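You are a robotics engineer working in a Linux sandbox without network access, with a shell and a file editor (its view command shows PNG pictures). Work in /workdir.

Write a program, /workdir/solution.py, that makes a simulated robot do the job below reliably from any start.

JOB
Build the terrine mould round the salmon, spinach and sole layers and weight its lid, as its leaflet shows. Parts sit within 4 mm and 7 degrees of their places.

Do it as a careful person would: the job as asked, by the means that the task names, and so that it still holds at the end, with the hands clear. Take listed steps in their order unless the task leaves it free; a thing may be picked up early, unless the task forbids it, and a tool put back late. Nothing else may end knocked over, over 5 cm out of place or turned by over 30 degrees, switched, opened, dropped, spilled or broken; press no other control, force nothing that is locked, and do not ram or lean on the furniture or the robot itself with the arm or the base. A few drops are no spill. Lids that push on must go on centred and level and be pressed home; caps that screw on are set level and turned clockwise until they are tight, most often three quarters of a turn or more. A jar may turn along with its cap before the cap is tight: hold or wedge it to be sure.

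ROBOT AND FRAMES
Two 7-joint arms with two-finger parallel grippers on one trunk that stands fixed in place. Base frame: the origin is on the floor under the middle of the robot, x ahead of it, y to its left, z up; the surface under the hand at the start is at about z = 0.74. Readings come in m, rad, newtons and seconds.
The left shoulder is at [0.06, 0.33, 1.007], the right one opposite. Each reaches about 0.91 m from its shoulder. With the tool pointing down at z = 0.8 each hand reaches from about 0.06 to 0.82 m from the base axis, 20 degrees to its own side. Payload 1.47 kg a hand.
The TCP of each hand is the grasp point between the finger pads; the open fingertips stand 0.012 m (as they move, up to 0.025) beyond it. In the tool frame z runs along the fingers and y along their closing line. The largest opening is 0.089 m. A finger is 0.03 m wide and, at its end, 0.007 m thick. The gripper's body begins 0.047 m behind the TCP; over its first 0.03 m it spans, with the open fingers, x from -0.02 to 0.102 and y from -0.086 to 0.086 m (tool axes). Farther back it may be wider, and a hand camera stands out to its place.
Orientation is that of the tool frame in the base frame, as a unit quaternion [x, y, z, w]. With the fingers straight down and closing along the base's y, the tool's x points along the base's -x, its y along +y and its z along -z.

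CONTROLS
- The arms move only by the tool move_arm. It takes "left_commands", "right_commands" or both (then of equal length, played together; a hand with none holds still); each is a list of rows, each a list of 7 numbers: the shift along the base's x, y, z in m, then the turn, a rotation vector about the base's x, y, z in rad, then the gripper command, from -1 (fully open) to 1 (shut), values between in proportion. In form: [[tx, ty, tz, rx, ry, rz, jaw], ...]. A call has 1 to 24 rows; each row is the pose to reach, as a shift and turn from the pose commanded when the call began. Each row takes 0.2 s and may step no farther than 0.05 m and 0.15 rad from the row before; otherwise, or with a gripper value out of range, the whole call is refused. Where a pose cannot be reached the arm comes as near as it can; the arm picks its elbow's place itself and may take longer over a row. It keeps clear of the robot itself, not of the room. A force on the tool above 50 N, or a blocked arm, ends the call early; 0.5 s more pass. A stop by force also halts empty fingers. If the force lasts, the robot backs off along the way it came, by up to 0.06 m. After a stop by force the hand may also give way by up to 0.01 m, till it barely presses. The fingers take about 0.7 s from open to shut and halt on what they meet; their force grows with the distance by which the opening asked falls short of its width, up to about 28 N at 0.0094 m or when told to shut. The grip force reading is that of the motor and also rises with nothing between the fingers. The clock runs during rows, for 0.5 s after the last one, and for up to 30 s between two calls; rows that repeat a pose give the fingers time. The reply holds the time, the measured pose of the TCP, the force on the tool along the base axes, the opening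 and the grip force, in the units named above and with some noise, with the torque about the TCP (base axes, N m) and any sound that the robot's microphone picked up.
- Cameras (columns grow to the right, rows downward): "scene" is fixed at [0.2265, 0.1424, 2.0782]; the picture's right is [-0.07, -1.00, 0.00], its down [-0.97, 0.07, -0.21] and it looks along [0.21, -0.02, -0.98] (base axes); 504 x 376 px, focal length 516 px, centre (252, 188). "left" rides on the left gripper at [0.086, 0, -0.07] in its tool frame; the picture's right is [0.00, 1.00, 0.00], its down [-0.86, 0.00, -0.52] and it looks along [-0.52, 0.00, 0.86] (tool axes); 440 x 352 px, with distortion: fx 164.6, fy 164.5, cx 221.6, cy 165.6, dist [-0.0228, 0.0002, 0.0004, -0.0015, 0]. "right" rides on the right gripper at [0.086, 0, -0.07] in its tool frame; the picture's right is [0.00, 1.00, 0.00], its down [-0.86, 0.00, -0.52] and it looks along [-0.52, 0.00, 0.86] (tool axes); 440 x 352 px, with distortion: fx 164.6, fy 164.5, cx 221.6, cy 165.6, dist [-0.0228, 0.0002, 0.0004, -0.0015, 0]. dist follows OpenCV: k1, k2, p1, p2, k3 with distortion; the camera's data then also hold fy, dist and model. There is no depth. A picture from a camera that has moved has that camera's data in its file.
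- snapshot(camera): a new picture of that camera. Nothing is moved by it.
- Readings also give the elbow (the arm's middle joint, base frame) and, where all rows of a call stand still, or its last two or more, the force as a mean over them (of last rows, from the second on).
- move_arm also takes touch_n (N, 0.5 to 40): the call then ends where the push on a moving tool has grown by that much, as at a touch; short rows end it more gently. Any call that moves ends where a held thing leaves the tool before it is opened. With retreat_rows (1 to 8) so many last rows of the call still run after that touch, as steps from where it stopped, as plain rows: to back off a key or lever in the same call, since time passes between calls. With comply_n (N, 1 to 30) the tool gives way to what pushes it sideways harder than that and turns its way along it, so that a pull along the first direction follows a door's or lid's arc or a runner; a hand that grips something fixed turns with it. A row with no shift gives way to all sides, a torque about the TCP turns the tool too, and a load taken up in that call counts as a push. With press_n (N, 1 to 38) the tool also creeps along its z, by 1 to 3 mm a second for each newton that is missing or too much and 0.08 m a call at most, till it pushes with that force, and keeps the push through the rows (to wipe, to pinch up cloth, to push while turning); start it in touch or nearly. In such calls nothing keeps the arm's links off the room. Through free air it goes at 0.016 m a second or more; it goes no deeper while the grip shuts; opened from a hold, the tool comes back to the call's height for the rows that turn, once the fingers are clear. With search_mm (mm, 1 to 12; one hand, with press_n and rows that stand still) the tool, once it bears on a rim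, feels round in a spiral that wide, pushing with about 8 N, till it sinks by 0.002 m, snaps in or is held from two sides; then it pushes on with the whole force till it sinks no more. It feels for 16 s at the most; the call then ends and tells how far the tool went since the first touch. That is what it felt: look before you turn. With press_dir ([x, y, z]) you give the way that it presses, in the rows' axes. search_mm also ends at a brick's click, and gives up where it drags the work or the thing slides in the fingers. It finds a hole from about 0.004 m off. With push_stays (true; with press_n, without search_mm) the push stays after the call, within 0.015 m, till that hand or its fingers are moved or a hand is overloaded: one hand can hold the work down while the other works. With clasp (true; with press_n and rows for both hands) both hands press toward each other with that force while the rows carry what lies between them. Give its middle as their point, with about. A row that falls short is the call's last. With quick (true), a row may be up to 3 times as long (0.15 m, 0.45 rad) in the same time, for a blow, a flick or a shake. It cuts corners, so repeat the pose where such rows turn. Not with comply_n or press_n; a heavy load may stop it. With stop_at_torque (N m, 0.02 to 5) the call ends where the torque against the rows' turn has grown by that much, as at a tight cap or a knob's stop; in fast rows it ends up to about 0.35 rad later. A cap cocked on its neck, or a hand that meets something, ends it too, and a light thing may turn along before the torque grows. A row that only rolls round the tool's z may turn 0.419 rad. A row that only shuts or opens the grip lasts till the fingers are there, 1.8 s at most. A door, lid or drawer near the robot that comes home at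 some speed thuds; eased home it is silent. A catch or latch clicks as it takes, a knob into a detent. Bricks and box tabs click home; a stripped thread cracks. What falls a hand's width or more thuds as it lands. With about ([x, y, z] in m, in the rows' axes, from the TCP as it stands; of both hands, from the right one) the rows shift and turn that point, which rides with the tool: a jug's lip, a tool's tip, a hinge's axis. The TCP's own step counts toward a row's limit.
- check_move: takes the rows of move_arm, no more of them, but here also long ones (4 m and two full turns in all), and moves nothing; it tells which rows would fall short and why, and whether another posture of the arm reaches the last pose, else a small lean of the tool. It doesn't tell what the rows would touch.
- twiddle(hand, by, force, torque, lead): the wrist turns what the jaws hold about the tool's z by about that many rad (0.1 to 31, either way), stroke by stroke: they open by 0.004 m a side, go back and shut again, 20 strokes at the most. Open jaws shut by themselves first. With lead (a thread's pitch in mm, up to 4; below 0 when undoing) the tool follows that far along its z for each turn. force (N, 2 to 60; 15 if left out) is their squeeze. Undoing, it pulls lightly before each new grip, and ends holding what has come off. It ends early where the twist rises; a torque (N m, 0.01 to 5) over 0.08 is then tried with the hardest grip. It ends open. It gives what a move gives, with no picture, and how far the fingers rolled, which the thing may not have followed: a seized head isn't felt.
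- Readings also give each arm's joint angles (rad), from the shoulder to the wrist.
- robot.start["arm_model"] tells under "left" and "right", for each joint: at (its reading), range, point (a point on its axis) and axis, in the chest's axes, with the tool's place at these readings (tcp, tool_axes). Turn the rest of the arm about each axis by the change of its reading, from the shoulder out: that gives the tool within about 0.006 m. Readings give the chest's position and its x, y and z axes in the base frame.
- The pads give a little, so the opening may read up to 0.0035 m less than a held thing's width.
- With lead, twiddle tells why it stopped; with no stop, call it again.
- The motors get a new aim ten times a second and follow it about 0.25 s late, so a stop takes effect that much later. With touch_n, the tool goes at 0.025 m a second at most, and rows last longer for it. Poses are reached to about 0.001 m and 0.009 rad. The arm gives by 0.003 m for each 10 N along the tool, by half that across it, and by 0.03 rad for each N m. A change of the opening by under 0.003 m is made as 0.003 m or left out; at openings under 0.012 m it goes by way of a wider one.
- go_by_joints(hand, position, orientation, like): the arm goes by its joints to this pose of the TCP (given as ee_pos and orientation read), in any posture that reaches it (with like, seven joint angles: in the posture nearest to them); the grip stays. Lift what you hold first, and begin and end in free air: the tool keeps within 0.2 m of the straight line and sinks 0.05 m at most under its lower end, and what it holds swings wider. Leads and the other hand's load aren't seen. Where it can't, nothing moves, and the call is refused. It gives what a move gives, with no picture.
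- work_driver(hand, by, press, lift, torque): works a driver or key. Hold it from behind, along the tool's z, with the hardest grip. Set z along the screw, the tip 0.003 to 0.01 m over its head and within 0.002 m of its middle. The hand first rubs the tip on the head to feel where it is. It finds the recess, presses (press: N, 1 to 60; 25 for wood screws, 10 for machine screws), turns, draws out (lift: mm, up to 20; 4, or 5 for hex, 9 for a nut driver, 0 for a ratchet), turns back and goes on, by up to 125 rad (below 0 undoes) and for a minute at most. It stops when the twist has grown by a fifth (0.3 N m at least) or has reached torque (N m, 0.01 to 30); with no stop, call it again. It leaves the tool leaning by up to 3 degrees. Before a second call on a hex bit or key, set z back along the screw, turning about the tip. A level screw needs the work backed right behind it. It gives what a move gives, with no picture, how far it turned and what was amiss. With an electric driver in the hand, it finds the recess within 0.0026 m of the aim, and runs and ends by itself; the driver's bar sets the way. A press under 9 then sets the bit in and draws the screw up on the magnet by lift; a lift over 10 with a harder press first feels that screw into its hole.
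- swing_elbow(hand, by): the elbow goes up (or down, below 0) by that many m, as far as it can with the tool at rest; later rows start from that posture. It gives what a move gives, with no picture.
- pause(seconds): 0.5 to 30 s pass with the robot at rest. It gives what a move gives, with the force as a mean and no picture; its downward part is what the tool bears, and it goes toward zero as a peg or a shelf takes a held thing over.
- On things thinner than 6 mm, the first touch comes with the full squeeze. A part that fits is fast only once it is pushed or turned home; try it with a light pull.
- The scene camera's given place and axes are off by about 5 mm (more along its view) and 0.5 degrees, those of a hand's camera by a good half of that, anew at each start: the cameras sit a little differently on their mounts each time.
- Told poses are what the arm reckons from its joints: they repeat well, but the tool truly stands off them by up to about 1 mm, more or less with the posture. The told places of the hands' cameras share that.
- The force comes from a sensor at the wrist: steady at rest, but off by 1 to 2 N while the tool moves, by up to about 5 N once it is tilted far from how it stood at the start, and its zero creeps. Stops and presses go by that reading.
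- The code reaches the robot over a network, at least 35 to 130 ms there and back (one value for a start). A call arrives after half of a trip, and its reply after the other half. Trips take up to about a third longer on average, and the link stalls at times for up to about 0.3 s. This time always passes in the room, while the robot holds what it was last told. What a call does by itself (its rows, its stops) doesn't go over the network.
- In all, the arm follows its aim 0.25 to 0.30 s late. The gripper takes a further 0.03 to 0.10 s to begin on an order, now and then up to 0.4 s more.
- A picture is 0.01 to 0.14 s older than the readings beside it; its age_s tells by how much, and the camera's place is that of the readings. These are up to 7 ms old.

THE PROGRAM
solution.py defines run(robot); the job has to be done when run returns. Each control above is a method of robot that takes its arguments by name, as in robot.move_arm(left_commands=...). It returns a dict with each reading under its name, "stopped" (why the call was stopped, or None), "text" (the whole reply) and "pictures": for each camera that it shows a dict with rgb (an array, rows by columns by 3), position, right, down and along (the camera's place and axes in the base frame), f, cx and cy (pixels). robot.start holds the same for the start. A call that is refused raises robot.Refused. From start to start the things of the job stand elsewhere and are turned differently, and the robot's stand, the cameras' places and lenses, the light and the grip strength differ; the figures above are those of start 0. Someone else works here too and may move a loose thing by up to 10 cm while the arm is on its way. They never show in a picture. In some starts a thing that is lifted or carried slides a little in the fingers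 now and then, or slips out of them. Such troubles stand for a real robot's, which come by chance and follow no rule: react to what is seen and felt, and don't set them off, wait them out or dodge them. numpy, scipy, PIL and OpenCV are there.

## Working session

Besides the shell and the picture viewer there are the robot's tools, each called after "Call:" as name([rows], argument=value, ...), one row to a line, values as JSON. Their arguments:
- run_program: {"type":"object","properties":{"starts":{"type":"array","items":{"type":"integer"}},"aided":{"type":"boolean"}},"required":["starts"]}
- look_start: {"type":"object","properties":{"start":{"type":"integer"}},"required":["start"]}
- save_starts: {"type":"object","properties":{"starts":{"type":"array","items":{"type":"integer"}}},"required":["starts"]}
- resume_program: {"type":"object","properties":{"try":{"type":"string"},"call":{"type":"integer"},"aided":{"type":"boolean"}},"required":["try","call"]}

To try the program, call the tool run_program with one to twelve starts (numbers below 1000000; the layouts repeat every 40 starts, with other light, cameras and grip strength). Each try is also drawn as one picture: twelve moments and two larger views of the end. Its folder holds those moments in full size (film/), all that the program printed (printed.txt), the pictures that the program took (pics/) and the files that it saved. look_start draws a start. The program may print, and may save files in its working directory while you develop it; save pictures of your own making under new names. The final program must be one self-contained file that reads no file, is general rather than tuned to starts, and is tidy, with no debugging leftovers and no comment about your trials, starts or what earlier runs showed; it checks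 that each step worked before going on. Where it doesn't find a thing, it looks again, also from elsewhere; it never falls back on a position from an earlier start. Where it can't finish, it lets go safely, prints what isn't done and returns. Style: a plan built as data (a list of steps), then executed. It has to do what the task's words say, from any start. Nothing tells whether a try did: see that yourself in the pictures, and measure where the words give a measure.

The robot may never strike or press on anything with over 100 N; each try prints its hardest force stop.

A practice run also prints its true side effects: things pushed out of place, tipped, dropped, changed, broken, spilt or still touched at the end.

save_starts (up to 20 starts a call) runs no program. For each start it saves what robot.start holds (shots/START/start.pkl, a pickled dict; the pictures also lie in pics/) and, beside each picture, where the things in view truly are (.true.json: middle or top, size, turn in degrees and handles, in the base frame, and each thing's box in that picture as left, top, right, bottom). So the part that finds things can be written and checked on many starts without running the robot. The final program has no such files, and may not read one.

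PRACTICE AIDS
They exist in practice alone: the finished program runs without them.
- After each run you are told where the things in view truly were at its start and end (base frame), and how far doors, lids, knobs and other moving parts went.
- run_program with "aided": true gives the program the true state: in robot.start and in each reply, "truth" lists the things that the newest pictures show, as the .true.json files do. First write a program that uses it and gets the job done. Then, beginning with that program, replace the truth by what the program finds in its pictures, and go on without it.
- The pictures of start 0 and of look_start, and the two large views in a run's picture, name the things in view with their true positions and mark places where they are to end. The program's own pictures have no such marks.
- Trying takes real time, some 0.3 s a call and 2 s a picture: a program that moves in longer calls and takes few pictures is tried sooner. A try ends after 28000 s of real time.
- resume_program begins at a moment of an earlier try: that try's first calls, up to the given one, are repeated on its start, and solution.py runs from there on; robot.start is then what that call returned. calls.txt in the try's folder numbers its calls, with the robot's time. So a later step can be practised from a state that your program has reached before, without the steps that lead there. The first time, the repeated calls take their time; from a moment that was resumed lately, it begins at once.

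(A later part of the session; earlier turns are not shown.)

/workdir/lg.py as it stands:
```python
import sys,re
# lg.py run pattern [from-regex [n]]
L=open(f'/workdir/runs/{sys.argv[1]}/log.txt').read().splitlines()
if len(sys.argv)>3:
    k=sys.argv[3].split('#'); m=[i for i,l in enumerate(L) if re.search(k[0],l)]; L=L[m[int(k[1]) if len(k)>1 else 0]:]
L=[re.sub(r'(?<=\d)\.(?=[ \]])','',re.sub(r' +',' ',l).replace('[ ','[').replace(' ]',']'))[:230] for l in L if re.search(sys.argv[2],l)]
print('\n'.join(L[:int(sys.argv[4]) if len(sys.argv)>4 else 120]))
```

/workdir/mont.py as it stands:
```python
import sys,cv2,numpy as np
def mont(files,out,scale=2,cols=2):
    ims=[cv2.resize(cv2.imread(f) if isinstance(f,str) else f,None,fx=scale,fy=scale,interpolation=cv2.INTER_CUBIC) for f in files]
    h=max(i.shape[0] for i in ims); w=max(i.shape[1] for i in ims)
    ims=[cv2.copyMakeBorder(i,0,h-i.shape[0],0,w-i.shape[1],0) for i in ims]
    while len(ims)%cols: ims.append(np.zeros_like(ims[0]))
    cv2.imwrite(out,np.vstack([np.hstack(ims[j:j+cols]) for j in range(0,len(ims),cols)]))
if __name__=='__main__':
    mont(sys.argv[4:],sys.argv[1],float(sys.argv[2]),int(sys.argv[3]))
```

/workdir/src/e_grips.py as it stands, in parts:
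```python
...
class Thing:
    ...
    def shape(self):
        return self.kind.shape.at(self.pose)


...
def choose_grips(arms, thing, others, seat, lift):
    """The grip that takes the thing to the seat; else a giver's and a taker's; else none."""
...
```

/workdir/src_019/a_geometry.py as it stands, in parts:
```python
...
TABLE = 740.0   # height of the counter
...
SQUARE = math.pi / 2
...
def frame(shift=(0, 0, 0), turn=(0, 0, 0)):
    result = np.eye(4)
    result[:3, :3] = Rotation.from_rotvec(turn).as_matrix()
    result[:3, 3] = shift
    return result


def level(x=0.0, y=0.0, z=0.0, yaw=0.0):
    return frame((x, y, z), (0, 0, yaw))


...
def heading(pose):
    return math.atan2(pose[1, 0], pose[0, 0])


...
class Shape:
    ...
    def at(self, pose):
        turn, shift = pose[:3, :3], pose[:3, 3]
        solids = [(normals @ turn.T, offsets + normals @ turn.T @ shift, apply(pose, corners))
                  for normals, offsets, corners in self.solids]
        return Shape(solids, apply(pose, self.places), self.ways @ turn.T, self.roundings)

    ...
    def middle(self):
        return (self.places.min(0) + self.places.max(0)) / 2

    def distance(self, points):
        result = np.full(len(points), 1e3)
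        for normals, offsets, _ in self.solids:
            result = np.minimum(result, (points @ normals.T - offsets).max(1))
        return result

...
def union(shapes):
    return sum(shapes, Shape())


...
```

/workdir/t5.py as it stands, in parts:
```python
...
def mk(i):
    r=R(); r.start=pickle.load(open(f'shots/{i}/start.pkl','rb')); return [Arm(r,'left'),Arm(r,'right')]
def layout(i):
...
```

Call:
run_program(starts=[28,32,34,35,36,37])

```text
start 28: the program ran to its end; ended at 491 s after 279 calls; force stops 0; side effects: none; picture: runs/020_start28/film.png
truly, at the start (base frame, m): mould base middle [0.518, 0.02, 0.749], turned -91.0 degrees; long wall middle [0.49, 0.249, 0.785], turned -89.0 degrees; end wall middle [0.442, 0.293, 0.785], turned -89.0 degrees; wall clamp middle [0.628, 0.277, 0.757], turned -78.0 degrees; long wall middle [0.538, 0.249, 0.785], turned -89.0 degrees; end wall middle [0.443, 0.203, 0.785], turned -89.0 degrees; wall clamp middle [0.341, 0.227, 0.757], turned 173.0 degrees; salmon layer middle [0.467, -0.211, 0.752], turned -81.0 degrees; spinach layer middle [0.544, -0.199, 0.752], turned -81.0 degrees; sole layer middle [0.39, -0.222, 0.752], turned -81.0 degrees; press lid middle [0.382, 0.007, 0.759], turned -122.0 degrees; press weight middle [0.691, 0.064, 0.755], turned 73.0 degrees; press weight middle [0.674, -0.021, 0.755], turned -36.0 degrees; draining rack middle [0.466, 0.248, 0.75], turned -89.0 degrees; fillet tray middle [0.467, -0.211, 0.744], turned -81.0 degrees; wire rack middle [0.406, 0.54, 0.755], turned -90.0 degrees
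truly, at the end (base frame, m): mould base middle [0.518, 0.02, 0.749], turned -91.0 degrees; long wall middle [0.489, 0.02, 0.785], turned 89.0 degrees; end wall middle [0.527, 0.251, 0.75], turned -79.0 degrees; wall clamp middle [0.628, 0.277, 0.757], turned -78.0 degrees; long wall middle [0.547, 0.02, 0.785], turned -91.0 degrees; end wall middle [0.52, 0.095, 0.785], turned 179.0 degrees; wall clamp middle [0.341, 0.227, 0.757], turned 173.0 degrees; sole layer middle [0.519, 0.02, 0.8], turned -90.0 degrees; press lid middle [0.382, 0.007, 0.759], turned -122.0 degrees; press weight middle [0.691, 0.064, 0.755], turned 73.0 degrees; press weight middle [0.674, -0.021, 0.755], turned -36.0 degrees; wire rack middle [0.406, 0.54, 0.755], turned -90.0 degrees; drip plate middle [0.566, 0.545, 0.757], turned -90.0 degrees; draining rack middle [0.466, 0.248, 0.75], turned -89.0 degrees; fillet tray middle [0.467, -0.211, 0.744], turned -81.0 degrees; press ram middle [0.561, -0.678, 0.789], turned -90.0 degrees
Once more: dev drop
Once more: the end wall is not in the fingers
Stopped, as no grip takes the end wall to its place. Not done: end wall, clamp, lid, weight

start 32: the program ran to its end; ended at 1051 s after 587 calls; force stops 0; side effects: none; picture: runs/020_start32/film.png
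truly, at the start (base frame, m): mould base middle [0.542, -0.092, 0.749], turned -87.0 degrees; long wall middle [0.533, 0.173, 0.785], turned -84.0 degrees; end wall middle [0.481, 0.213, 0.785], turned -84.0 degrees; wall clamp middle [0.336, 0.154, 0.757], turned 132.0 degrees; long wall middle [0.581, 0.177, 0.785], turned -84.0 degrees; end wall middle [0.489, 0.123, 0.785], turned -84.0 degrees; wall clamp middle [0.645, -0.105, 0.757], turned 158.0 degrees; salmon layer middle [0.478, -0.316, 0.752], turned -92.0 degrees; spinach layer middle [0.556, -0.319, 0.752], turned -92.0 degrees; sole layer middle [0.4, -0.312, 0.752], turned -92.0 degrees; press lid middle [0.417, -0.077, 0.759], turned 72.0 degrees; press weight middle [0.666, -0.223, 0.755], turned 70.0 degrees; press weight middle [0.756, 0.104, 0.755], turned 13.0 degrees; fillet tray middle [0.478, -0.316, 0.744], turned -92.0 degrees; draining rack middle [0.509, 0.17, 0.75], turned -84.0 degrees
truly, at the end (base frame, m): mould base middle [0.542, -0.092, 0.749], turned -87.0 degrees; long wall middle [0.513, -0.093, 0.785], turned 93.0 degrees; end wall middle [0.546, -0.166, 0.785], turned 3.0 degrees; wall clamp middle [0.545, -0.166, 0.817], turned 93.0 degrees; long wall middle [0.571, -0.09, 0.785], turned -87.0 degrees; end wall middle [0.538, -0.017, 0.785], turned -176.0 degrees; wall clamp middle [0.538, -0.017, 0.817], turned -87.0 degrees; press lid middle [0.542, -0.092, 0.827], turned 92.0 degrees; press weight middle [0.544, -0.129, 0.833], turned 13.0 degrees; press weight middle [0.541, -0.054, 0.833], turned 89.0 degrees; wire rack middle [0.406, 0.44, 0.755], turned -90.0 degrees; wood chip cup middle [0.374, 0.587, 0.75], turned -90.0 degrees; spirit burner middle [0.456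, 0.587, 0.758], turned -90.0 degrees; drip plate middle [0.566, 0.445, 0.757], turned -90.0 degrees; fillet tray middle [0.478, -0.316, 0.744], turned -92.0 degrees; sardine tray middle [0.411, 0.723, 0.744], turned -90.0 degrees
Once more: dev drop
Once more: the clamp is not where it was
Once more: dev drop
Once more: dev drop
The mould is built.

start 34: the program ran to its end; ended at 977 s after 540 calls; force stops 0; side effects: none; picture: runs/020_start34/film.png
truly, at the start (base frame, m): mould base middle [0.534, 0.002, 0.749], turned -88.0 degrees; long wall middle [0.589, 0.262, 0.785], turned -100.0 degrees; end wall middle [0.55, 0.315, 0.785], turned -100.0 degrees; wall clamp middle [0.407, 0.324, 0.757], turned -32.0 degrees; long wall middle [0.636, 0.254, 0.785], turned -100.0 degrees; end wall middle [0.534, 0.227, 0.785], turned -100.0 degrees; wall clamp middle [0.419, 0.127, 0.757], turned -175.0 degrees; salmon layer middle [0.518, -0.227, 0.752], turned -87.0 degrees; spinach layer middle [0.596, -0.223, 0.752], turned -87.0 degrees; sole layer middle [0.44, -0.23, 0.752], turned -87.0 degrees; press lid middle [0.396, -0.011, 0.759], turned -141.0 degrees; press weight middle [0.683, 0.056, 0.755], turned -124.0 degrees; press weight middle [0.66, -0.012, 0.755], turned -173.0 degrees; draining rack middle [0.565, 0.267, 0.75], turned -100.0 degrees; fillet tray middle [0.518, -0.227, 0.744], turned -87.0 degrees; wire rack middle [0.406, 0.54, 0.755], turned -90.0 degrees
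truly, at the end (base frame, m): mould base middle [0.534, 0.002, 0.749], turned -88.0 degrees; long wall middle [0.505, 0.001, 0.785], turned 92.0 degrees; end wall middle [0.537, -0.073, 0.785], turned 2.0 degrees; wall clamp middle [0.532, 0.076, 0.817], turned 92.0 degrees; long wall middle [0.563, 0.003, 0.785], turned -88.0 degrees; end wall middle [0.531, 0.076, 0.785], turned -178.0 degrees; wall clamp middle [0.535, -0.072, 0.817], turned 92.0 degrees; press lid middle [0.534, 0.003, 0.827], turned -88.0 degrees; press weight middle [0.536, -0.034, 0.833], turned 57.0 degrees; press weight middle [0.533, 0.04, 0.833], turned -151.0 degrees; wire rack middle [0.406, 0.54, 0.755], turned -90.0 degrees; drip plate middle [0.566, 0.545, 0.757], turned -90.0 degrees; press ram middle [0.561, -0.678, 0.789], turned -90.0 degrees; draining rack middle [0.565, 0.267, 0.75], turned -100.0 degrees; fillet tray middle [0.518, -0.227, 0.744], turned -87.0 degrees; strainer basket middle [0.681, -0.634, 0.781], turned -90.0 degrees
Once more: dev drop
Once more: dev drop
Once more: dev drop
The mould is built.

start 35: the program ran to its end; ended at 505 s after 278 calls; force stops 0; side effects: none; picture: runs/020_start35/film.png
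truly, at the start (base frame, m): mould base middle [0.499, -0.14, 0.749], turned -88.0 degrees; long wall middle [0.491, 0.103, 0.785], turned -87.0 degrees; end wall middle [0.441, 0.145, 0.785], turned -87.0 degrees; wall clamp middle [0.409, 0.238, 0.757], turned 106.0 degrees; long wall middle [0.539, 0.105, 0.785], turned -87.0 degrees; end wall middle [0.446, 0.055, 0.785], turned -87.0 degrees; wall clamp middle [0.349, 0.053, 0.761], turned 130.0 degrees; salmon layer middle [0.532, -0.377, 0.752], turned -88.0 degrees; spinach layer middle [0.61, -0.374, 0.752], turned -88.0 degrees; sole layer middle [0.454, -0.38, 0.752], turned -88.0 degrees; press lid middle [0.366, -0.189, 0.759], turned -76.0 degrees; press weight middle [0.7, -0.176, 0.755], turned 170.0 degrees; press weight middle [0.59, -0.043, 0.755], turned -84.0 degrees; draining rack middle [0.467, 0.101, 0.75], turned -87.0 degrees; wire rack middle [0.406, 0.39, 0.755], turned -90.0 degrees; drip plate middle [0.566, 0.395, 0.757], turned -90.0 degrees
truly, at the end (base frame, m): mould base middle [0.499, -0.14, 0.749], turned -88.0 degrees; long wall middle [0.47, -0.141, 0.785], turned 92.0 degrees; end wall middle [0.498, -0.066, 0.785], turned -179.0 degrees; wall clamp middle [0.409, 0.238, 0.757], turned 106.0 degrees; long wall middle [0.528, -0.139, 0.785], turned -88.0 degrees; end wall middle [0.551, 0.0, 0.749], turned -131.0 degrees; wall clamp middle [0.349, 0.053, 0.761], turned 130.0 degrees; salmon layer middle [0.499, -0.14, 0.766], turned -88.0 degrees; spinach layer middle [0.499, -0.14, 0.783], turned -88.0 degrees; sole layer middle [0.5, -0.14, 0.8], turned -88.0 degrees; press lid middle [0.366, -0.189, 0.759], turned -76.0 degrees; press weight middle [0.7, -0.176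, 0.755], turned 170.0 degrees; press weight middle [0.59, -0.043, 0.755], turned -84.0 degrees; wood chip cup middle [0.374, 0.537, 0.75], turned -90.0 degrees; wire rack middle [0.406, 0.39, 0.755], turned -90.0 degrees; spirit burner middle [0.456, 0.537, 0.758], turned -90.0 degrees
Once more: the sole layer is not where it was
Once more: dev drop
Stopped, as no grip takes the end wall to its place. Not done: end wall, clamp, lid, weight

start 36: the program ran to its end; ended at 717 s after 385 calls; force stops 0; side effects: none; picture: runs/020_start36/film.png
truly, at the start (base frame, m): mould base middle [0.609, -0.024, 0.749], turned -92.0 degrees; long wall middle [0.648, 0.24, 0.785], turned -92.0 degrees; end wall middle [0.602, 0.287, 0.785], turned -92.0 degrees; wall clamp middle [0.466, 0.104, 0.757], turned -29.0 degrees; long wall middle [0.696, 0.239, 0.785], turned -92.0 degrees; end wall middle [0.599, 0.197, 0.785], turned -92.0 degrees; wall clamp middle [0.463, 0.245, 0.757], turned -164.0 degrees; salmon layer middle [0.654, -0.258, 0.752], turned -85.0 degrees; spinach layer middle [0.731, -0.251, 0.752], turned -85.0 degrees; sole layer middle [0.576, -0.265, 0.752], turned -85.0 degrees; press lid middle [0.481, -0.037, 0.759], turned 91.0 degrees; press weight middle [0.809, 0.152, 0.755], turned 13.0 degrees; press weight middle [0.706, -0.113, 0.755], turned -114.0 degrees; draining rack middle [0.624, 0.241, 0.75], turned -92.0 degrees; press ram middle [0.661, -0.728, 0.789], turned -90.0 degrees
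truly, at the end (base frame, m): mould base middle [0.609, -0.024, 0.749], turned -92.0 degrees; long wall middle [0.579, -0.023, 0.785], turned 88.0 degrees; end wall middle [0.612, 0.05, 0.785], turned 178.0 degrees; wall clamp middle [0.466, 0.104, 0.757], turned -29.0 degrees; long wall middle [0.637, -0.025, 0.785], turned -92.0 degrees; end wall middle [0.656, 0.12, 0.747], turned -121.0 degrees; wall clamp middle [0.463, 0.245, 0.757], turned -164.0 degrees; sole layer middle [0.609, -0.024, 0.8], turned -91.0 degrees; press lid middle [0.481, -0.037, 0.759], turned 91.0 degrees; press weight middle [0.809, 0.152, 0.755], turned 13.0 degrees; press weight middle [0.706, -0.114, 0.755], turned -114.0 degrees; wire rack middle [0.506, 0.49, 0.755], turned -90.0 degrees; wood chip cup middle [0.474, 0.637, 0.75], turned -90.0 degrees; spirit burner middle [0.556, 0.637, 0.758], turned -90.0 degrees; drip plate middle [0.666, 0.495, 0.757], turned -90.0 degrees; sardine middle [0.483, 0.773, 0.752], turned -90.0 degrees
Once more: the right arm was stopped: stopped in row 3 (right hand): the held thing left the tool; the commanded pose is now the measured one
Once more: the salmon layer is not in the fingers
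Once more: the right arm was stopped: stopped in row 20 (right hand): the held thing left the tool; the commanded pose is now the measured one
Once more: the right arm was stopped: stopped in row 4 (right hand): the held thing left the tool; the commanded pose is now the measured one
Once more: dev drop
Stopped, as no grip takes the end wall to its place. Not done: end wall, clamp, lid, weight

start 37: the program ran to its end; ended at 673 s after 369 calls; force stops 0; side effects: none; picture: runs/020_start37/film.png
truly, at the start (base frame, m): mould base middle [0.649, 0.039, 0.749], turned -88.0 degrees; long wall middle [0.62, 0.265, 0.785], turned -90.0 degrees; end wall middle [0.572, 0.31, 0.785], turned -90.0 degrees; wall clamp middle [0.438, 0.149, 0.757], turned 168.0 degrees; long wall middle [0.668, 0.265, 0.785], turned -90.0 degrees; end wall middle [0.572, 0.22, 0.785], turned -90.0 degrees; wall clamp middle [0.741, 0.166, 0.757], turned 163.0 degrees; salmon layer middle [0.566, -0.208, 0.752], turned -81.0 degrees; spinach layer middle [0.643, -0.196, 0.752], turned -81.0 degrees; sole layer middle [0.489, -0.22, 0.752], turned -81.0 degrees; press lid middle [0.53, 0.027, 0.759], turned 110.0 degrees; press weight middle [0.77, -0.103, 0.755], turned -95.0 degrees; press weight middle [0.773, 0.02, 0.755], turned -29.0 degrees; fillet tray middle [0.566, -0.208, 0.744], turned -81.0 degrees; draining rack middle [0.596, 0.265, 0.75], turned -90.0 degrees
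truly, at the end (base frame, m): mould base middle [0.649, 0.039, 0.749], turned -88.0 degrees; long wall middle [0.62, 0.038, 0.785], turned 92.0 degrees; end wall middle [0.647, 0.113, 0.785], turned -178.0 degrees; wall clamp middle [0.495, 0.125, 0.746], turned 170.0 degrees; long wall middle [0.678, 0.039, 0.785], turned -88.0 degrees; end wall middle [0.65, -0.036, 0.785], turned 2.0 degrees; wall clamp middle [0.647, 0.113, 0.817], turned -88.0 degrees; sole layer middle [0.649, 0.038, 0.8], turned -88.0 degrees; press lid middle [0.53, 0.023, 0.759], turned 110.0 degrees; press weight middle [0.77, -0.103, 0.755], turned -95.0 degrees; press weight middle [0.773, 0.02, 0.755], turned -29.0 degrees; wire rack middle [0.506, 0.54, 0.755], turned -90.0 degrees; draining rack middle [0.596, 0.265, 0.75], turned -90.0 degrees; drip plate middle [0.666, 0.545, 0.757], turned -90.0 degrees; fillet tray middle [0.566, -0.208, 0.744], turned -81.0 degrees; press ram middle [0.661, -0.678, 0.789], turned -90.0 degrees
Once more: dev drop
Once more: dev drop
Stopped, as no grip takes the clamp to its place. Not done: clamp, lid, weight
```

```bash
cd /workdir && for s in 28 35 36 37; do echo == $s; python3 lg.py 020_start$s '^(?!  (off|candidate|move|joints))' 'INJECTED#-1' 60 | grep -v '^$' | grep -Ev 'guide|^load|^mould|^entry' | tr '\n' '|' | cut -c1-1500; echo; done; python3 lg.py 020_start28 'move|sight|CHOOSE|TROUBLE' 'CHOOSE end wall#-2' 20
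```

```text
== 28
INJECTED end wall|TROUBLE dev drop| look 54 fit# 91| look 55 fit# 91| look 56 fit# 91| look 57 fit# 92| look 58 fit# 92| look 59 fit# 92|locate end wall [525.1 269.3 757.4] tilt 91 -81 0.74|CHOOSE end wall [443.8 202.5 748.7] [74.5 0 8] left cost 1.0 tilt 0 depth 23 lean 0.0 at [0 0 74]| look 60 fit# 116|sight end wall [444.8 201.8 748.7] [1 -0.7 0] [0.2 0 34.2] 0.72| look 61 fit# 118|sight end wall [445.2 201.9 748.6] [0.4 0.1 -0] [-0 0.4 -16.8] 0.76| look 62 fit# 120|slip [-0.1 0.2 -0.4] [0.4 1.8 1.6] w 4.0/20.7| look 63 fit# 120| look 64 fit# 123|seat False height 11.9| look 65 fit# 126| look 66 fit# 126|INSPECT end wall 0.97 [0.4 -0.1 -0.9 6.4] -1.0 1.00/0.86|CHOOSE end wall [561.7 274.8 758.2] [-74.5 0 8] left cost 9.9 tilt 5 depth 3.6 lean 0.0 at [0 2 8]|CHOOSE end wall [561.7 274.8 758.2] [-74.5 0 8] right cost 1.0 tilt 0 depth 23 lean 0.0 at [0 0 74]| look 67 fit# 129|sight end wall [561.2 274.8 758.2] [-0.5 0 -0.1] [-9.3 -1.8 -2.4] 0.97| look 68 fit# 131|sight end wall [561.6 274.6 759.6] [0.4 -0.2 1.4] [8.1 -11 -1.2] 0.8|TROUBLE the end wall is not in the fingers| look 69 fit# 133| look 70 fit# 133| look 71 fit# 133| look 72 fit# 134| look 73 fit# 134| look 74 fit# 134|locate end wall [528.2 250.6 749.9] tilt 90 -79 0.86|cpu 110|

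== 35
INJECTED end wall|TROUBLE dev drop| look 62 fit# 120| look 63 fit# 120| look 64 fit# 120| look 65 fit# 121| look 66 fit# 121| look 67 fit# 121|locate end wall [550.9 -0.2 748.3] tilt 83 -131 0.61|CHOOSE end wall [441 144.7 748.4] [74.5 0 8] left cost 1.2 tilt 0 depth 23 lean 0.0 at [0 0 74]| look 68 fit# 145|sight end wall [441.5 143.8 748.4] [0.4 -0.9 -0] [0.1 0 -25.7] 0.62| look 69 fit# 147|sight end wall [441.2 143.9 748.4] [-0.2 0.1 -0] [-0.2 0.2 16] 0.65| look 70 fit# 149|slip [0.4 0.1 0.1] [-0.6 5.7 -4.2] w 4.0/25.6| look 71 fit# 149| look 72 fit# 152|seat False height 11.5| look 73 fit# 155| look 74 fit# 155|INSPECT end wall 0.78 [-0.5 1 0.7 3.1] 0.0 0.98/0.64|cpu 98|

== 36
INJECTED end wall|TROUBLE dev drop| look 91 fit# 215| look 92 fit# 215| look 93 fit# 215| look 94 fit# 216| look 95 fit# 216| look 96 fit# 216|locate end wall [657.1 120.3 745.8] tilt 85 -120 0.62|CHOOSE end wall [601.8 286.7 747.3] [74.5 0 8] left cost 1.1 tilt 0 depth 23 lean 0.0 at [0 0 74]| look 97 fit# 240|sight end wall [601.3 286.4 747.3] [-0.4 -0.2 0] [0.2 -0 -9.6] 0.64| look 98 fit# 242|sight end wall [601.3 286.6 747.3] [-0.1 0.1 -0] [-0 -0.1 1.9] 0.66| look 99 fit# 244|slip [0.1 -0.4 -0] [0.2 0.7 4.9] w 4.0/25.3| look 100 fit# 244| look 101 fit# 247|seat True height 2.5| look 102 fit# 250| look 103 fit# 250|INSPECT end wall 0.81 [-0.1 -0.4 -0.3 1.4] 0.0 0.71/0.58|cpu 125|

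== 37
INJECTED clamp|TROUBLE dev drop| look 80 fit# 152| look 81 fit# 152| look 82 fit# 152| look 83 fit# 153| look 84 fit# 153| look 85 fit# 153|locate clamp [494.8 125.3 744.9] tilt 88 -104 0.55|CHOOSE clamp [741.6 166.7 740.2] [74.5 0 60] left cost 0.2 tilt 0 depth 21 lean 0 at [0 0 34]| look 86 fit# 177|sight clamp [741.7 167 740.2] [0 0.3 0] [-7 1.3 1.1] 1.0| look 87 fit# 179|sight clamp [741.3 167.1 740.5] [-0.4 0.2 0.3] [8.7 -1.1 4.3] 0.95| look 88 fit# 181|slip [0.3 0 -0.7] [0.1 -1.1 -0.6] w 12.0/22.8| look 89 fit# 181| look 90 fit# 184|seat True height 0.1| look 91 fit# 187| look 92 fit# 187|INSPECT clamp 0.86 [-0.1 0.4 0.7 0.9] -1.0 1.38/0.47|cpu 112|

CHOOSE end wall [561.7 274.8 758.2] [-74.5 0 8] left cost 9.9 tilt 5 depth 3.6 lean 0.0 at [0 2 8]
CHOOSE end wall [561.7 274.8 758.2] [-74.5 0 8] right cost 1.0 tilt 0 depth 23 lean 0.0 at [0 0 74]
 move l 2 [444.4 20 884.2] err [-0.1 0 -0.5] [0 0 1] F [1.2 -0.5 -0.5] w 62.4/0.0 t 418.3 
 move l 4 [444.4 20 945.5] err [-0.2 0.3 0] [0 0 1] F [0.8 -0.7 -0.4] w 62.4/0.1 t 419.7 
 move l 5 [577.7 284.2 839.2] err [-0.9 -0 0.1] [0 3 1] F [1 -0.3 -0.2] w 62.4/0.1 t 425.8 
sight end wall [561.2 274.8 758.2] [-0.5 0 -0.1] [-9.3 -1.8 -2.4] 0.97
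 move l 2 [553 268.2 839.2] err [0.1 0.2 -0.4] [-3 2 3] F [1.2 -0.4 0.1] w 62.4/0.2 t 426.9 
 move l 5 [553.2 265.8 788.5] err [-0.3 0.1 -0.5] [-3 2 3] F [1.1 -0.2 -0.1] w 62.4/0.1 t 428.4 
sight end wall [561.6 274.6 759.6] [0.4 -0.2 1.4] [8.1 -11 -1.2] 0.8
 move l 3 [553.1 267 783.3] err [0.1 -0.3 -0] [3 -4 0] F [1 -0.4 0] w 62.4/0.0 t 429.8 
 move l 17 [553.1 269.3 774.6] err [-0.1 -0.9 3.2] [2 -2 0] F [0.8 -0.3 0.1] w 62.4/0.1 t 432.9 stopped in row 13 (left hand): TOUCH; the 
 move l 3 [553.1 268.5 779.8] err [0.2 -0.3 0.4] [3 -4 0] F [1.1 -0.5 -0.3] w 62.4/0.0 t 434.0 
 move l 2 [553.1 268.5 779.8] err [3.1 -0.5 6.2] [3 -5 -4] F [-0.9 -0.9 21.1] w 3.5/4.6 t 435.7 
TROUBLE the end wall is not in the fingers
 move l 2 [556.2 268 786] err [-0.5 -0.6 -1.4] [4 4 0] F [1 -0.3 -0.3] w 63.7/0.0 t 437.5 
 move l 5 [556.3 261.5 810.1] err [-3 0 -6.3] [4 4 0] F [1 -0.6 -0.2] w 63.7/0.1 t 439.0 
 move l 3 [553.4 252.3 837.6] err [-0.2 0.1 0.8] [-6 -3 0] F [1.1 -0.2 -0.4] w 63.7/0.0 t 440.2 
 move l 2 [553.4 252.3 837.6] err [-0.4 0.2 -0.4] [-6 -3 0] F [1.1 -0.3 -0.4] w 88.8/0.0 t 441.4 
 move l 6 [553.4 252.3 945.4] err [-0.5 0.5 0] [-6 -3 0] F [1.2 -0.3 -0.2] w 88.8/0.1 t 443.1 
 move l 17 [471.4 27.7 945] err [0.9 0.9 -0.9] [2 3 0] F [1.2 -0.2 0] w 88.3/0.0 t 448.2 
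```

```bash
cd /workdir && python3 - <<'E'
from dev import *
ims=[]
for r,ids in (('020_start28',(68,73)),('020_start35',(65,67)),('020_start36',(94,96)),('020_start37',(83,85))):
    vs,fs=pickle.load(open(f'runs/{r}/rec.pkl','rb'))
    ims+=[vs[i]['picture']['rgb'][:290,:,::-1].copy() for i in ids]
mont(ims,'v/a.png',1.5,2)
E
```

```text
(no output)
```

View /workdir/v/a.png

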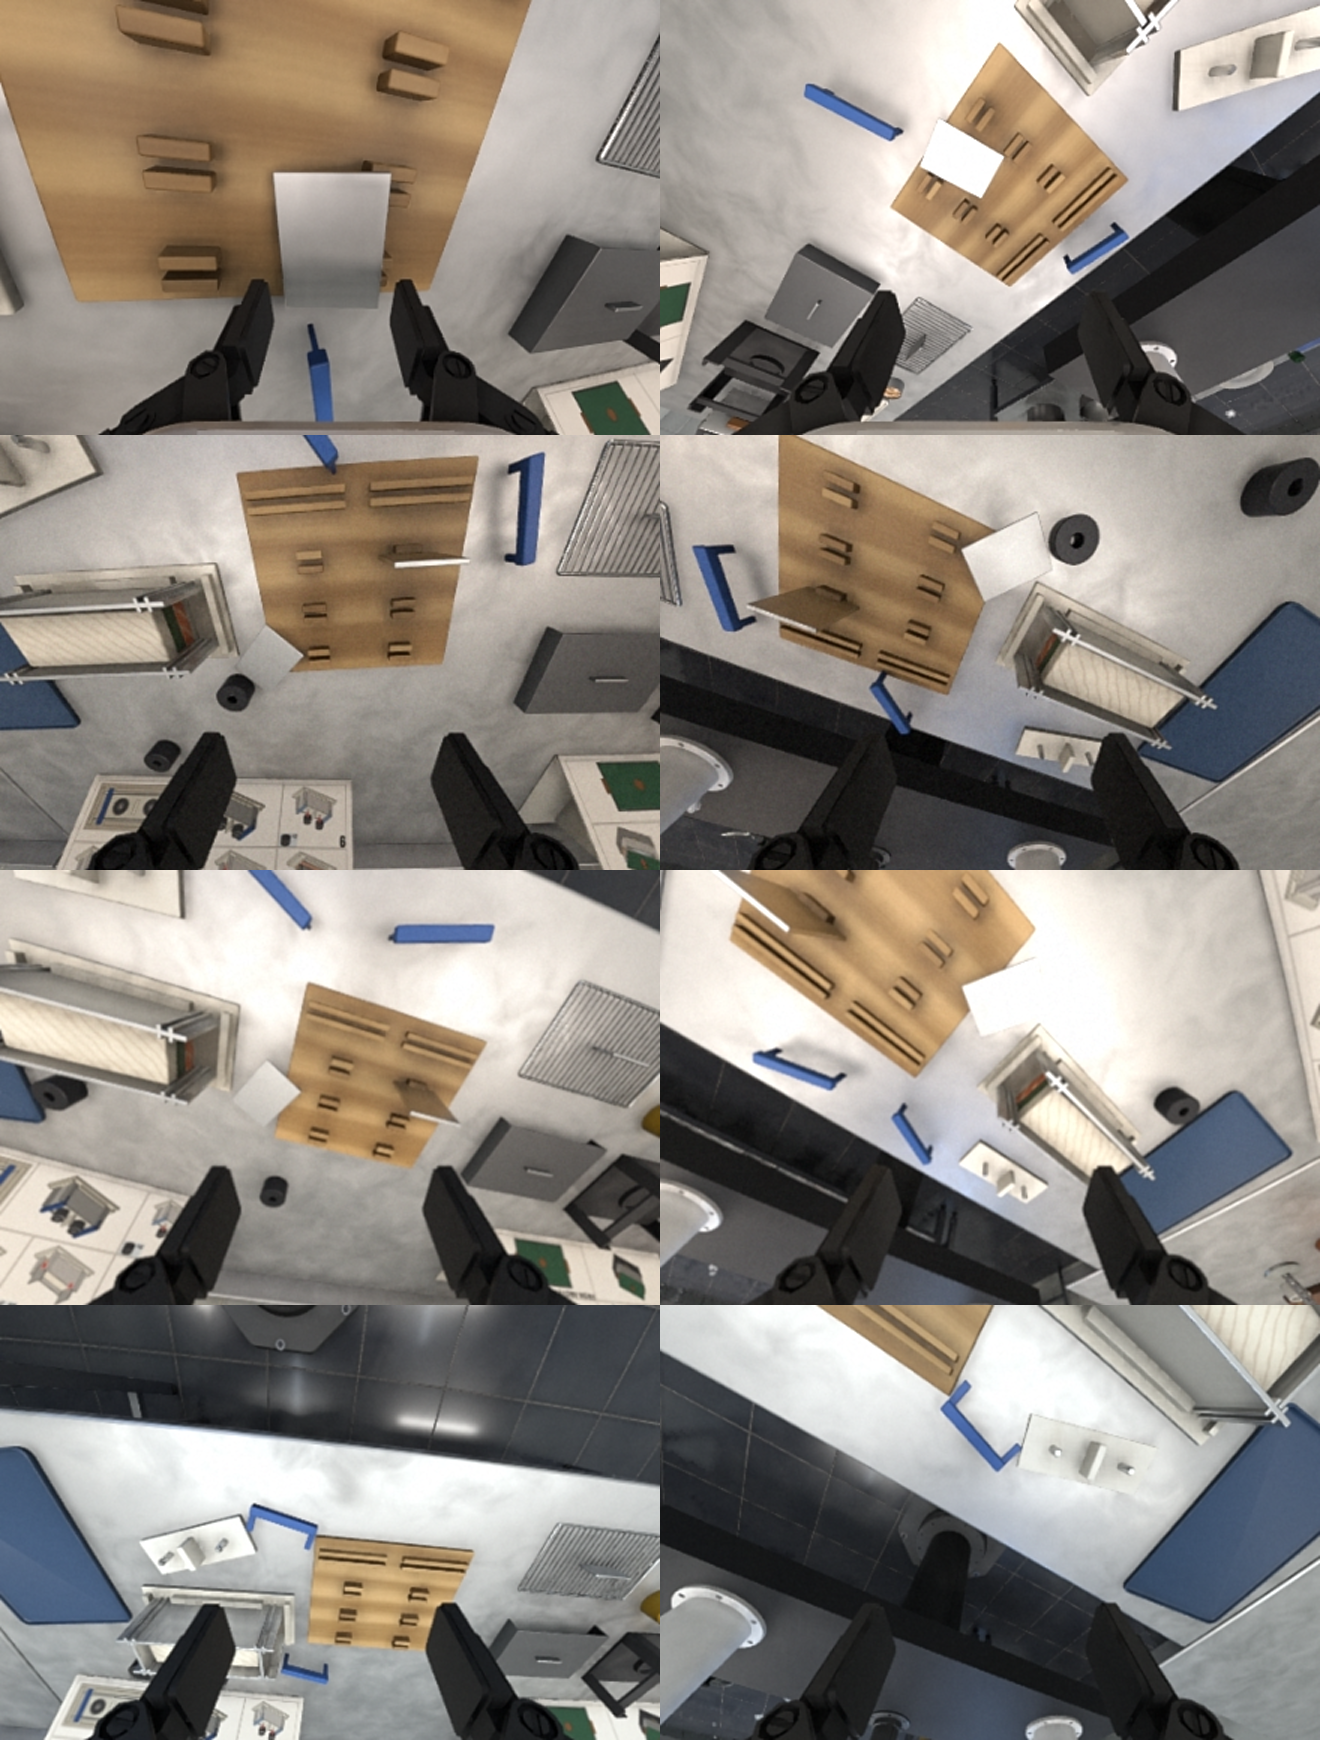

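```bash
cd /workdir && cat t5.py d7.py x_drops.py; for s in 32 34 37; do echo == $s; python3 lg.py 020_start$s 'CHOOSE|TROUBLE|^locate|^slip' 'INJECTED#0' 30 | cut -c1-130; done
```

```text
from dev import *
import tab
class R: pass
def mk(i):
    r=R(); r.start=pickle.load(open(f'shots/{i}/start.pkl','rb')); return [Arm(r,'left'),Arm(r,'right')]
def layout(i):
    T=load7(i)[2] if i in L7 else tab.things(i)
    out=[]
    for t in T:
        if t['name'] in KN:
            p=true_pose(t)
            if t['tilt']>50: p=level(*p[:2,3],746,np.radians(-152+90))@frame(turn=(math.pi/2,0,0))@level(z=-17)
            if t['tilt']==6: p=raised(p,4)
            out.append(Thing(KN[t['name']],p))
    return out
def desc(g):
    return f"{g.arm.name[0]}{np.degrees(np.arcsin((inverse(g.hold.face)@g.tool)[2,0])):.0f}"+(f"o{g.hold.face[0,3]:.0f}" if g.hold.face[0,3] else '')+(f"L{g.hold.lean}" if g.hold.lean else '')+(f"({g.cost:.0f})" if g.cost>5 else '')
def one(i):
    arms=mk(i); things=layout(i); base=[t for t in things if t.kind is BASE][0]; t0=time.time(); line=f'{i:2d} '
    for st in PLAN:
        ts=[t for t in things if t.kind is st.kind]
        if len(ts)<len(st.places): line+='? |'; continue
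        res=[]
        for perm in itertools.permutations(st.places):
            gs=[choose_grips(arms,t,[o for o in things if o is not t],base.pose@p,max(st.entries,default=0)+14) for t,p in zip(ts,perm)]
            res.append((sum(effort(g) for g in gs),gs,perm))
        _,gs,perm=min(res,key=lambda r:r[0])
        for t,g,p in zip(ts,gs,perm):
            line+=('>'.join(map(desc,g)) or 'NONE')+' '
            t.pose=base.pose@p
        line+='|'
    return line.replace('-0 ','0 ')+' %.0f'%(time.time()-t0)
if __name__=='__main__':
    from multiprocessing import Pool
    for l in Pool(2).imap(one,list(map(int,sys.argv[1:])) or range(40)): print(l,flush=True)
from d5 import cases,KB,RUNS,err
from dev import *
from multiprocessing import Pool
def work(i):
    V=load_rec(f'017_start{i}')[0]; out=[]; prev=[]
    for d in cases(i):
        job=Job.__new__(Job); job.things=[Thing(KB[n],p) for n,p in d['things']]; thing=job.things[d['index']]; job.things+=prev
        job.base=job.things[0]; job.base.place=level(); thing.disturbed=True
        job.look_around=lambda *a:[V[k] for k in d['views']]; job.nearest=lambda s:None
        t0=time.time(); score,pose=job.find_near(thing,thing.pose); thing.pose=pose; prev.append(thing)
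        e=err(thing.kind,pose,d['t'])
        out.append(f"{d['kind'][:4]}{d['t']['tilt']} {score:.2f} {np.round(apply(pose,thing.kind.shape.middle)-np.array(d['t']['centre'])*1e3,1)}/{e[1]:.0f}".replace('  ',' ')+(' <<<' if e[0]>3.5 or e[1]>4 else ''))
    return out
if __name__=='__main__':
    for o in Pool(2).imap(work,list(map(int,sys.argv[1:])) or RUNS): print(' | '.join(o))
def run(robot):
    import pickle
    job = Job(robot); job.take_stock()
    rng = np.random.default_rng(int(abs(robot.start['left_ee_pos'][0]) * 1e5))
    truths = []
    snap = robot.snapshot
    class R:
        def __getattr__(s, n): return getattr(robot, n)
        def snapshot(s, **k):
            r = snap(**k); truths.append(r.get('truth')); return r
    for a in job.arms: a.robot = R()
    out = []
    todo = [job.every(LONG_WALL)[0], job.every(END_WALL)[0], job.every(END_WALL)[1], job.every(CLAMP)[0], job.every(WEIGHT)[0], job.every(LID)[0], job.every(SOLE)[0]]
    for thing in todo:
        try:
            grip = choose_grip(job.arms, thing, thing.pose, 20, job.besides(thing))
            if grip is None: continue
            arm = grip.arm
            job.pick(thing, grip)
            h = rng.uniform(35, 120); share = max(rng.uniform(-.6, .8), 0) * (h > 90 or thing.kind not in (LONG_WALL, END_WALL) and h > 70)
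            arm.lift(h, 15)
            d = (job.base.pose - arm.pose)[:2, 3] * share
            goal = level(*d) @ arm.aimed
            if share: arm.move(goal)
            way = level(*unit((job.base.pose - arm.pose)[:2, 3]) * rng.uniform(0, 6), rng.uniform(0, 8))
            arm.asked = min(arm.opening + 12, WIDEST)
            arm.play([way @ arm.aimed, way @ way @ arm.aimed, way @ way @ way @ arm.aimed, way @ way @ way @ arm.aimed])
            thing.pose = arm.pose @ inverse(grip.tool)
            arm.lift(40, 20)
            n = len(truths)
            job.look_around(job.nearest(thing.pose[:3, 3]), thing.pose[:3, 3], HIGH)
            out.append(dict(kind=thing.kind.name, index=job.things.index(thing), things=[(t.kind.name, t.pose) for t in job.things], views=list(range(len(_views) - 3, len(_views))), truth=truths[n:], h=h, share=share))
            job.things.remove(thing)
        except Trouble as t:
            LOG('TROUBLE', t); grip.arm.set_opening(60); grip.arm.lift(60, 20)
    n = len(truths); job.survey()
    out.append(dict(kind=None, views=list(range(len(_views) - 6, len(_views))), truth=truths[n:]))
    pickle.dump(out, open('drops.pkl', 'wb'))
== 32
TROUBLE dev drop
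locate end wall [392.2 121 745.9] tilt 82 103 0.58
CHOOSE end wall [490.1 123.3 747.7] [74.5 0 8] left cost 1.0 tilt 0 depth 23 lean 0.0 at [0 0 74]
slip [-0.6 0.2 -0.5] [2.9 1.9 -0.9] w 3.9/25.7
CHOOSE end wall [356.5 113 742] [-74.5 0 8] left cost 2.2 tilt 0 depth 7 lean 0.0 at [0 2 32]
CHOOSE end wall [356.5 113 742] [-74.5 0 8] right cost 0.9 tilt 0 depth 23 lean 0.0 at [0 0 74]
slip [-0.5 -0.5 -1.4] [2.1 -3.5 2.6] w 52.4/27.4
slip [0 0.1 0.4] [-1.4 1.8 3.6] w 3.9/25.9
CHOOSE clamp [336 153.9 738.9] [-74.5 0 60] right cost 0.1 tilt 0 depth 21 lean 0 at [0 0 34]
TROUBLE the clamp is not where it was
locate clamp [310.3 183.2 756.7] tilt 180 -147 0.54
CHOOSE clamp [645.8 -105.4 740.1] [74.5 0 60] right cost 4.9 tilt 0 depth 14 lean 0 at [0 0 34]
slip [0 0.3 -0.4] [2.4 -3.8 1.9] w 12.0/28.1
TROUBLE dev drop
locate clamp [649.5 -100.3 757.3] tilt 180 58 0.57
CHOOSE clamp [310.4 183.2 774.2] [-74.5 0 60] left cost 0.0 tilt 0 depth 19 lean 0.0 at [0 0 0]
CHOOSE clamp [310.4 183.2 774.2] [-74.5 0 60] right cost 0.1 tilt 0 depth 21 lean 0 at [0 0 34]
slip [-0.2 -0.1 0.1] [0.6 0.4 1] w 78.4/27.8
slip [0.2 -0.1 -0] [-0.3 -1.4 7.9] w 12.0/28.3
CHOOSE clamp [649.5 -100.2 774.3] [74.5 0 60] right cost 13.7 tilt 25 depth 19 lean 0.0 at [0 0 0]
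CHOOSE clamp [649.5 -100.2 774.3] [74.5 0 60] left cost 0.2 tilt 0 depth 21 lean 0 at [0 0 34]
slip [0.6 -0.2 -0.7] [-2.2 -0.6 2] w 78.4/27.1
slip [-0.4 0 -0.1] [-5.1 -3 4.2] w 12.0/27.9
CHOOSE lid [417.1 -76.7 739.9] [0 0 69] left cost 0.0 tilt 0 depth 24 lean 0.0 at [0 0 38]
slip [0.5 0.2 0.4] [-1.7 -0.3 0.9] w 8.0/28.3
CHOOSE weight [756.3 104.2 739.9] [37.5 0 79] left cost 0.6 tilt -10 depth 23 lean 0.0 at [0 0 30]
slip [-0.3 0.1 0.2] [-3 -0.2 0.1] w 38.0/28.0
TROUBLE dev drop
locate weight [704.6 68.9 754.1] tilt 1 0 0.74
CHOOSE weight [704.8 68.9 740.3] [37.5 0 79] left cost 0.0 tilt 0 depth 23 lean 0.0 at [0 0 30]
== 34
TROUBLE dev drop
locate end wall [448.9 291.6 746.2] tilt 84 75 0.58
CHOOSE end wall [535.1 226.7 748] [74.5 0 8] left cost 1.0 tilt 0 depth 23 lean 0.0 at [0 0 74]
slip [0.1 -0.6 -0.1] [0.2 -1.5 1.6] w 4.1/22.0
CHOOSE end wall [413.3 301.1 742.7] [-74.5 0 8] right cost 11.0 tilt -15 depth 7 lean 0.0 at [0 2 32]
CHOOSE end wall [413.3 301.1 742.7] [-74.5 0 8] left cost 0.9 tilt 0 depth 23 lean 0.0 at [0 0 74]
slip [0.2 0.2 -1.1] [-1.5 2.9 1.8] w 52.3/24.1
slip [0.1 -0.3 -0.4] [1.1 -3.8 -0.5] w 4.1/21.7
CHOOSE clamp [420 127 740] [-74.5 0 60] left cost 0.1 tilt 0 depth 21 lean 0 at [0 0 34]
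slip [-0.3 -0.1 0.1] [-1.9 -3.5 -4.7] w 12.0/23.9
TROUBLE dev drop
locate clamp [466.9 112.2 757.2] tilt 180 -90 0.51
CHOOSE clamp [408.4 323.9 741] [74.5 0 60] left cost 0.2 tilt 0 depth 21 lean 0 at [0 0 34]
slip [-0.1 0.1 0.2] [-1.1 -2.6 5.8] w 12.0/24.7
CHOOSE clamp [466.9 112.3 774.3] [-74.5 0 60] left cost 1.8 tilt 0 depth 19 lean 0.0 at [0 0 0]
CHOOSE clamp [466.9 112.3 774.3] [-74.5 0 60] right cost 0.1 tilt 0 depth 21 lean 0 at [0 0 34]
slip [-0.4 0.4 -0.4] [-0.8 4.9 -5.5] w 78.5/23.6
slip [-0 0.1 -0] [5 0.4 5.9] w 12.0/24.1
CHOOSE lid [396.8 -11.7 740.1] [0 0 69] right cost 0.0 tilt 0 depth 24 lean 0.0 at [0 0 38]
slip [-0.5 -0.1 0] [-1.1 -2.6 1.5] w 7.9/24.4
CHOOSE weight [662 -12.2 739.7] [37.5 0 79] left cost 0.6 tilt 10 depth 23 lean 0.0 at [0 0 30]
slip [-0.3 -0.2 -0.3] [0.2 0.5 -0.3] w 37.7/24.3
TROUBLE dev drop
locate weight [686.2 6.5 754.4] tilt 2 15 0.61
CHOOSE weight [684.8 55.5 739.7] [-37.5 0 79] left cost 2.0 tilt 0 depth 23 lean 0.0 at [0 0 30]
slip [0.3 -0.4 0.3] [-1.3 -3.1 -3.2] w 37.9/24.0
CHOOSE weight [686.3 7 740.6] [37.5 0 79] left cost 1.1 tilt 15 depth 23 lean 0.0 at [0 0 30]
slip [0.3 -0.3 -0.3] [-0.4 0.4 0.9] w 37.9/24.1
== 37
TROUBLE dev drop
locate end wall [516.1 143.5 752.2] tilt 98 -50 0.57
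CHOOSE end wall [572.1 310.3 747.7] [74.5 0 8] left cost 1.0 tilt 0 depth 23 lean 0.0 at [0 0 74]
slip [-0.4 -0.5 0.5] [5 1.2 1.9] w 3.9/21.0
CHOOSE end wall [544.5 166.6 757.7] [-74.5 0 8] right cost 11.0 tilt 15 depth 7 lean 0.0 at [0 2 32]
CHOOSE end wall [544.5 166.6 757.7] [-74.5 0 8] left cost 1.1 tilt -5 depth 23 lean 0.0 at [0 0 74]
slip [-0.8 0.1 3.2] [3.3 3.4 1.3] w 52.5/23.0
slip [-0.2 0.5 0.2] [1.5 0.3 3] w 3.9/20.8
CHOOSE clamp [437.6 149.3 739.9] [-74.5 0 60] right cost 0.1 tilt 0 depth 21 lean 0 at [0 0 34]
slip [-0.4 -0.1 -1] [1.7 5.3 3.6] w 12.0/22.7
TROUBLE dev drop
locate clamp [494.8 125.3 744.9] tilt 88 -104 0.55
CHOOSE clamp [741.6 166.7 740.2] [74.5 0 60] left cost 0.2 tilt 0 depth 21 lean 0 at [0 0 34]
slip [0.3 0 -0.7] [0.1 -1.1 -0.6] w 12.0/22.8
```

```bash
cd /workdir && cat > b1.py <<'E'
from dev import *
import t5
from scipy.optimize import linprog
K=t5.KN; 
def height(sh,P):
    h=np.full(len(P),TABLE)
    for n,o,c in sh.solids:
        top=c[:,2].max(); Q=np.c_[P,np.full(len(P),top-.5)]
        h=np.where((Q@n.T-o).max(1)<0.5,np.maximum(h,top),h)
    return h
def scene(i,kind,rng,fall):
    things=t5.layout(i); base=[t for t in things if t.kind is t5.BASE][0]; base.place=level()
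    for st in t5.PLAN:
        ts=[t for t in things if t.kind is st.kind]
        if st.kind is kind: break
        for t,p in zip(ts,st.places): t.pose=base.pose@p; t.place=p
    if len(ts)<len(st.places): return
    th=ts[rng.integers(len(ts))]
    for o in ts:
        if o is not th: o.pose=base.pose@st.places[1]; o.place=st.places[1]
    oth=union(t.shape for t in things if t is not th)
    for _ in range(200):
        c=th.shape.middle[:2]; c=c+(base.pose[:2,3]-c)*max(rng.uniform(-1.5,1),0)+rng.normal(size=2)*40
        if c[0]<base.pose[0,3]-230: continue
        rest=level(*c,0,rng.uniform(0,6.28) if kind is not t5.LONG_WALL else heading(th.pose)+rng.normal()*.4)@frame(turn=(fall,0,0))@frame(-kind.shape.middle)
        S=kind.shape.at(rest); g=np.stack(np.meshgrid(*[np.arange(a,b,3) for a,b in zip(S.places.min(0)[:2],S.places.max(0)[:2])]),-1).reshape(-1,2)
        pts=np.vstack([S.places]+[np.c_[g,np.full(len(g),z)][S.distance(np.c_[g,np.full(len(g),z+.1)])<0] for z in {round(s[2][:,2].min(),2) for s in S.solids}])
        h=height(oth,pts[:,:2])
        if h.max()>TABLE+21: continue
        A=np.c_[np.ones(len(pts)),pts[:,:2]-c]
        r=linprog([1,0,0],A_ub=-A,b_ub=pts[:,2]-h,bounds=[(None,None),(-.5,.5),(-.5,.5)])
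        z,a,b=r.x
        if max(abs(a),abs(b))>.45: continue
        th.pose=frame((*c,z),(math.atan(b),-math.atan(a),0))@level(*-c)@rest
        return things,th,base,st
def one(a):
    n,name,fall=a; rng=np.random.default_rng(n); i=n%40; kind=K[name]
    s=scene(i,kind,rng,fall)
    if not s: return None
    things,th,base,st=s; t0=time.process_time()
    g=t5.choose_grips(t5.mk(i),th,[t for t in things if t is not th],base.pose@st.places[0],max(st.entries,default=0)+14)
    return n,'>'.join(f"{x.arm.name[0]}{x.hold.width:.0f}d{x.hold.depth:.0f}" for x in g) or 'NONE',time.process_time()-t0,th.shape.middle.round(),round(np.degrees(np.arcsin(abs(th.pose[2,1 if fall<2 else 2])))),
if __name__=='__main__':
    from multiprocessing import Pool
    import collections
    N=int(sys.argv[1])
    with Pool(2) as P:
        for k,(name,fall) in enumerate((('end wall',SQUARE),('long wall',SQUARE),('wall clamp',SQUARE),('wall clamp',math.pi),('press weight',SQUARE),('press weight',0),('press lid',0),('spinach layer',0))):
            if sys.argv[2:] and str(k) not in sys.argv[2]: continue
            R=[r for r in P.map(one,[(n,name,fall) for n in range(N)]) if r]
            print(name,round(fall,1),len(R),collections.Counter(re.sub('[lr]','',r[1]) for r in R).most_common(),'cpu %.1f/%.1f'%(np.mean([r[2] for r in R]),max(r[2] for r in R)),'NONE:',[r[0] for r in R if r[1]=='NONE'],flush=True)
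E
sed -i '1a import re' b1.py; export OMP_NUM_THREADS=1; time timeout 570 python3 b1.py 40
```

```text
/workdir/b1.py:43: RuntimeWarning: invalid value encountered in arcsin
  return n,'>'.join(f"{x.arm.name[0]}{x.hold.width:.0f}d{x.hold.depth:.0f}" for x in g) or 'NONE',time.process_time()-t0,th.shape.middle.round(),round(np.degrees(np.arcsin(abs(th.pose[2,1 if fall<2 else 2])))),
multiprocessing.pool.RemoteTraceback: 
"""
Traceback (most recent call last):
  File "/workdir/b1.py", line 43, in one
    return n,'>'.join(f"{x.arm.name[0]}{x.hold.width:.0f}d{x.hold.depth:.0f}" for x in g) or 'NONE',time.process_time()-t0,th.shape.middle.round(),round(np.degrees(np.arcsin(abs(th.pose[2,1 if fall<2 else 2])))),
                                                                                                                                                   ~~~~~^^^^^^^^^^^^^^^^^^^^^^^^^^^^^^^^^^^^^^^^^^^^^^^^^^^^^^^^^^^
ValueError: cannot convert float NaN to integer
"""

The above exception was the direct cause of the following exception:

Traceback (most recent call last):
  File "/workdir/b1.py", line 51, in <module>
    R=[r for r in P.map(one,[(n,name,fall) for n in range(N)]) if r]
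                  ~~~~~^^^^^^^^^^^^^^^^^^^^^^^^^^^^^^^^^^^^^^^
ValueError: cannot convert float NaN to integer

real	0m58.713s
user	1m51.673s
sys	0m0.343s
```

```bash
cd /workdir && sed -i 's/,round(np.degrees(np.arcsin(abs(th.pose\[2,1 if fall<2 else 2\])))),/,/' b1.py; export OMP_NUM_THREADS=1; time timeout 570 python3 b1.py 40
```

```text
end wall 1.6 40 [('52d12>4d23', 15), ('52d4>4d23', 13), ('52d7>4d23', 7), ('NONE', 2), ('52d4>4d11', 2), ('52d12>4d11', 1)] cpu 3.5/6.2 NONE: [7, 34]
long wall 1.6 40 [('74d6>4d17', 26), ('74d12>4d17', 13), ('NONE', 1)] cpu 6.3/10.6 NONE: [23]
wall clamp 1.6 40 [('78d10>12d21', 28), ('NONE', 11), ('78d10>12d14', 1)] cpu 1.7/3.9 NONE: [2, 7, 8, 9, 13, 17, 19, 28, 29, 34, 38]
wall clamp 3.1 40 [('78d19>12d21', 37), ('NONE', 3)] cpu 1.2/2.3 NONE: [14, 17, 19]
press weight 1.6 40 [('30d27>38d23', 34), ('NONE', 6)] cpu 7.3/23.5 NONE: [5, 7, 9, 21, 24, 36]
press weight 0 40 [('38d23', 39), ('38d16', 1)] cpu 2.0/6.6 NONE: []
press lid 0 40 [('8d24', 40)] cpu 0.1/0.4 NONE: []
spinach layer 0 40 [('48d14', 40)] cpu 0.1/0.4 NONE: []
real	8m7.947s
user	15m3.405s
sys	0m1.732s
```

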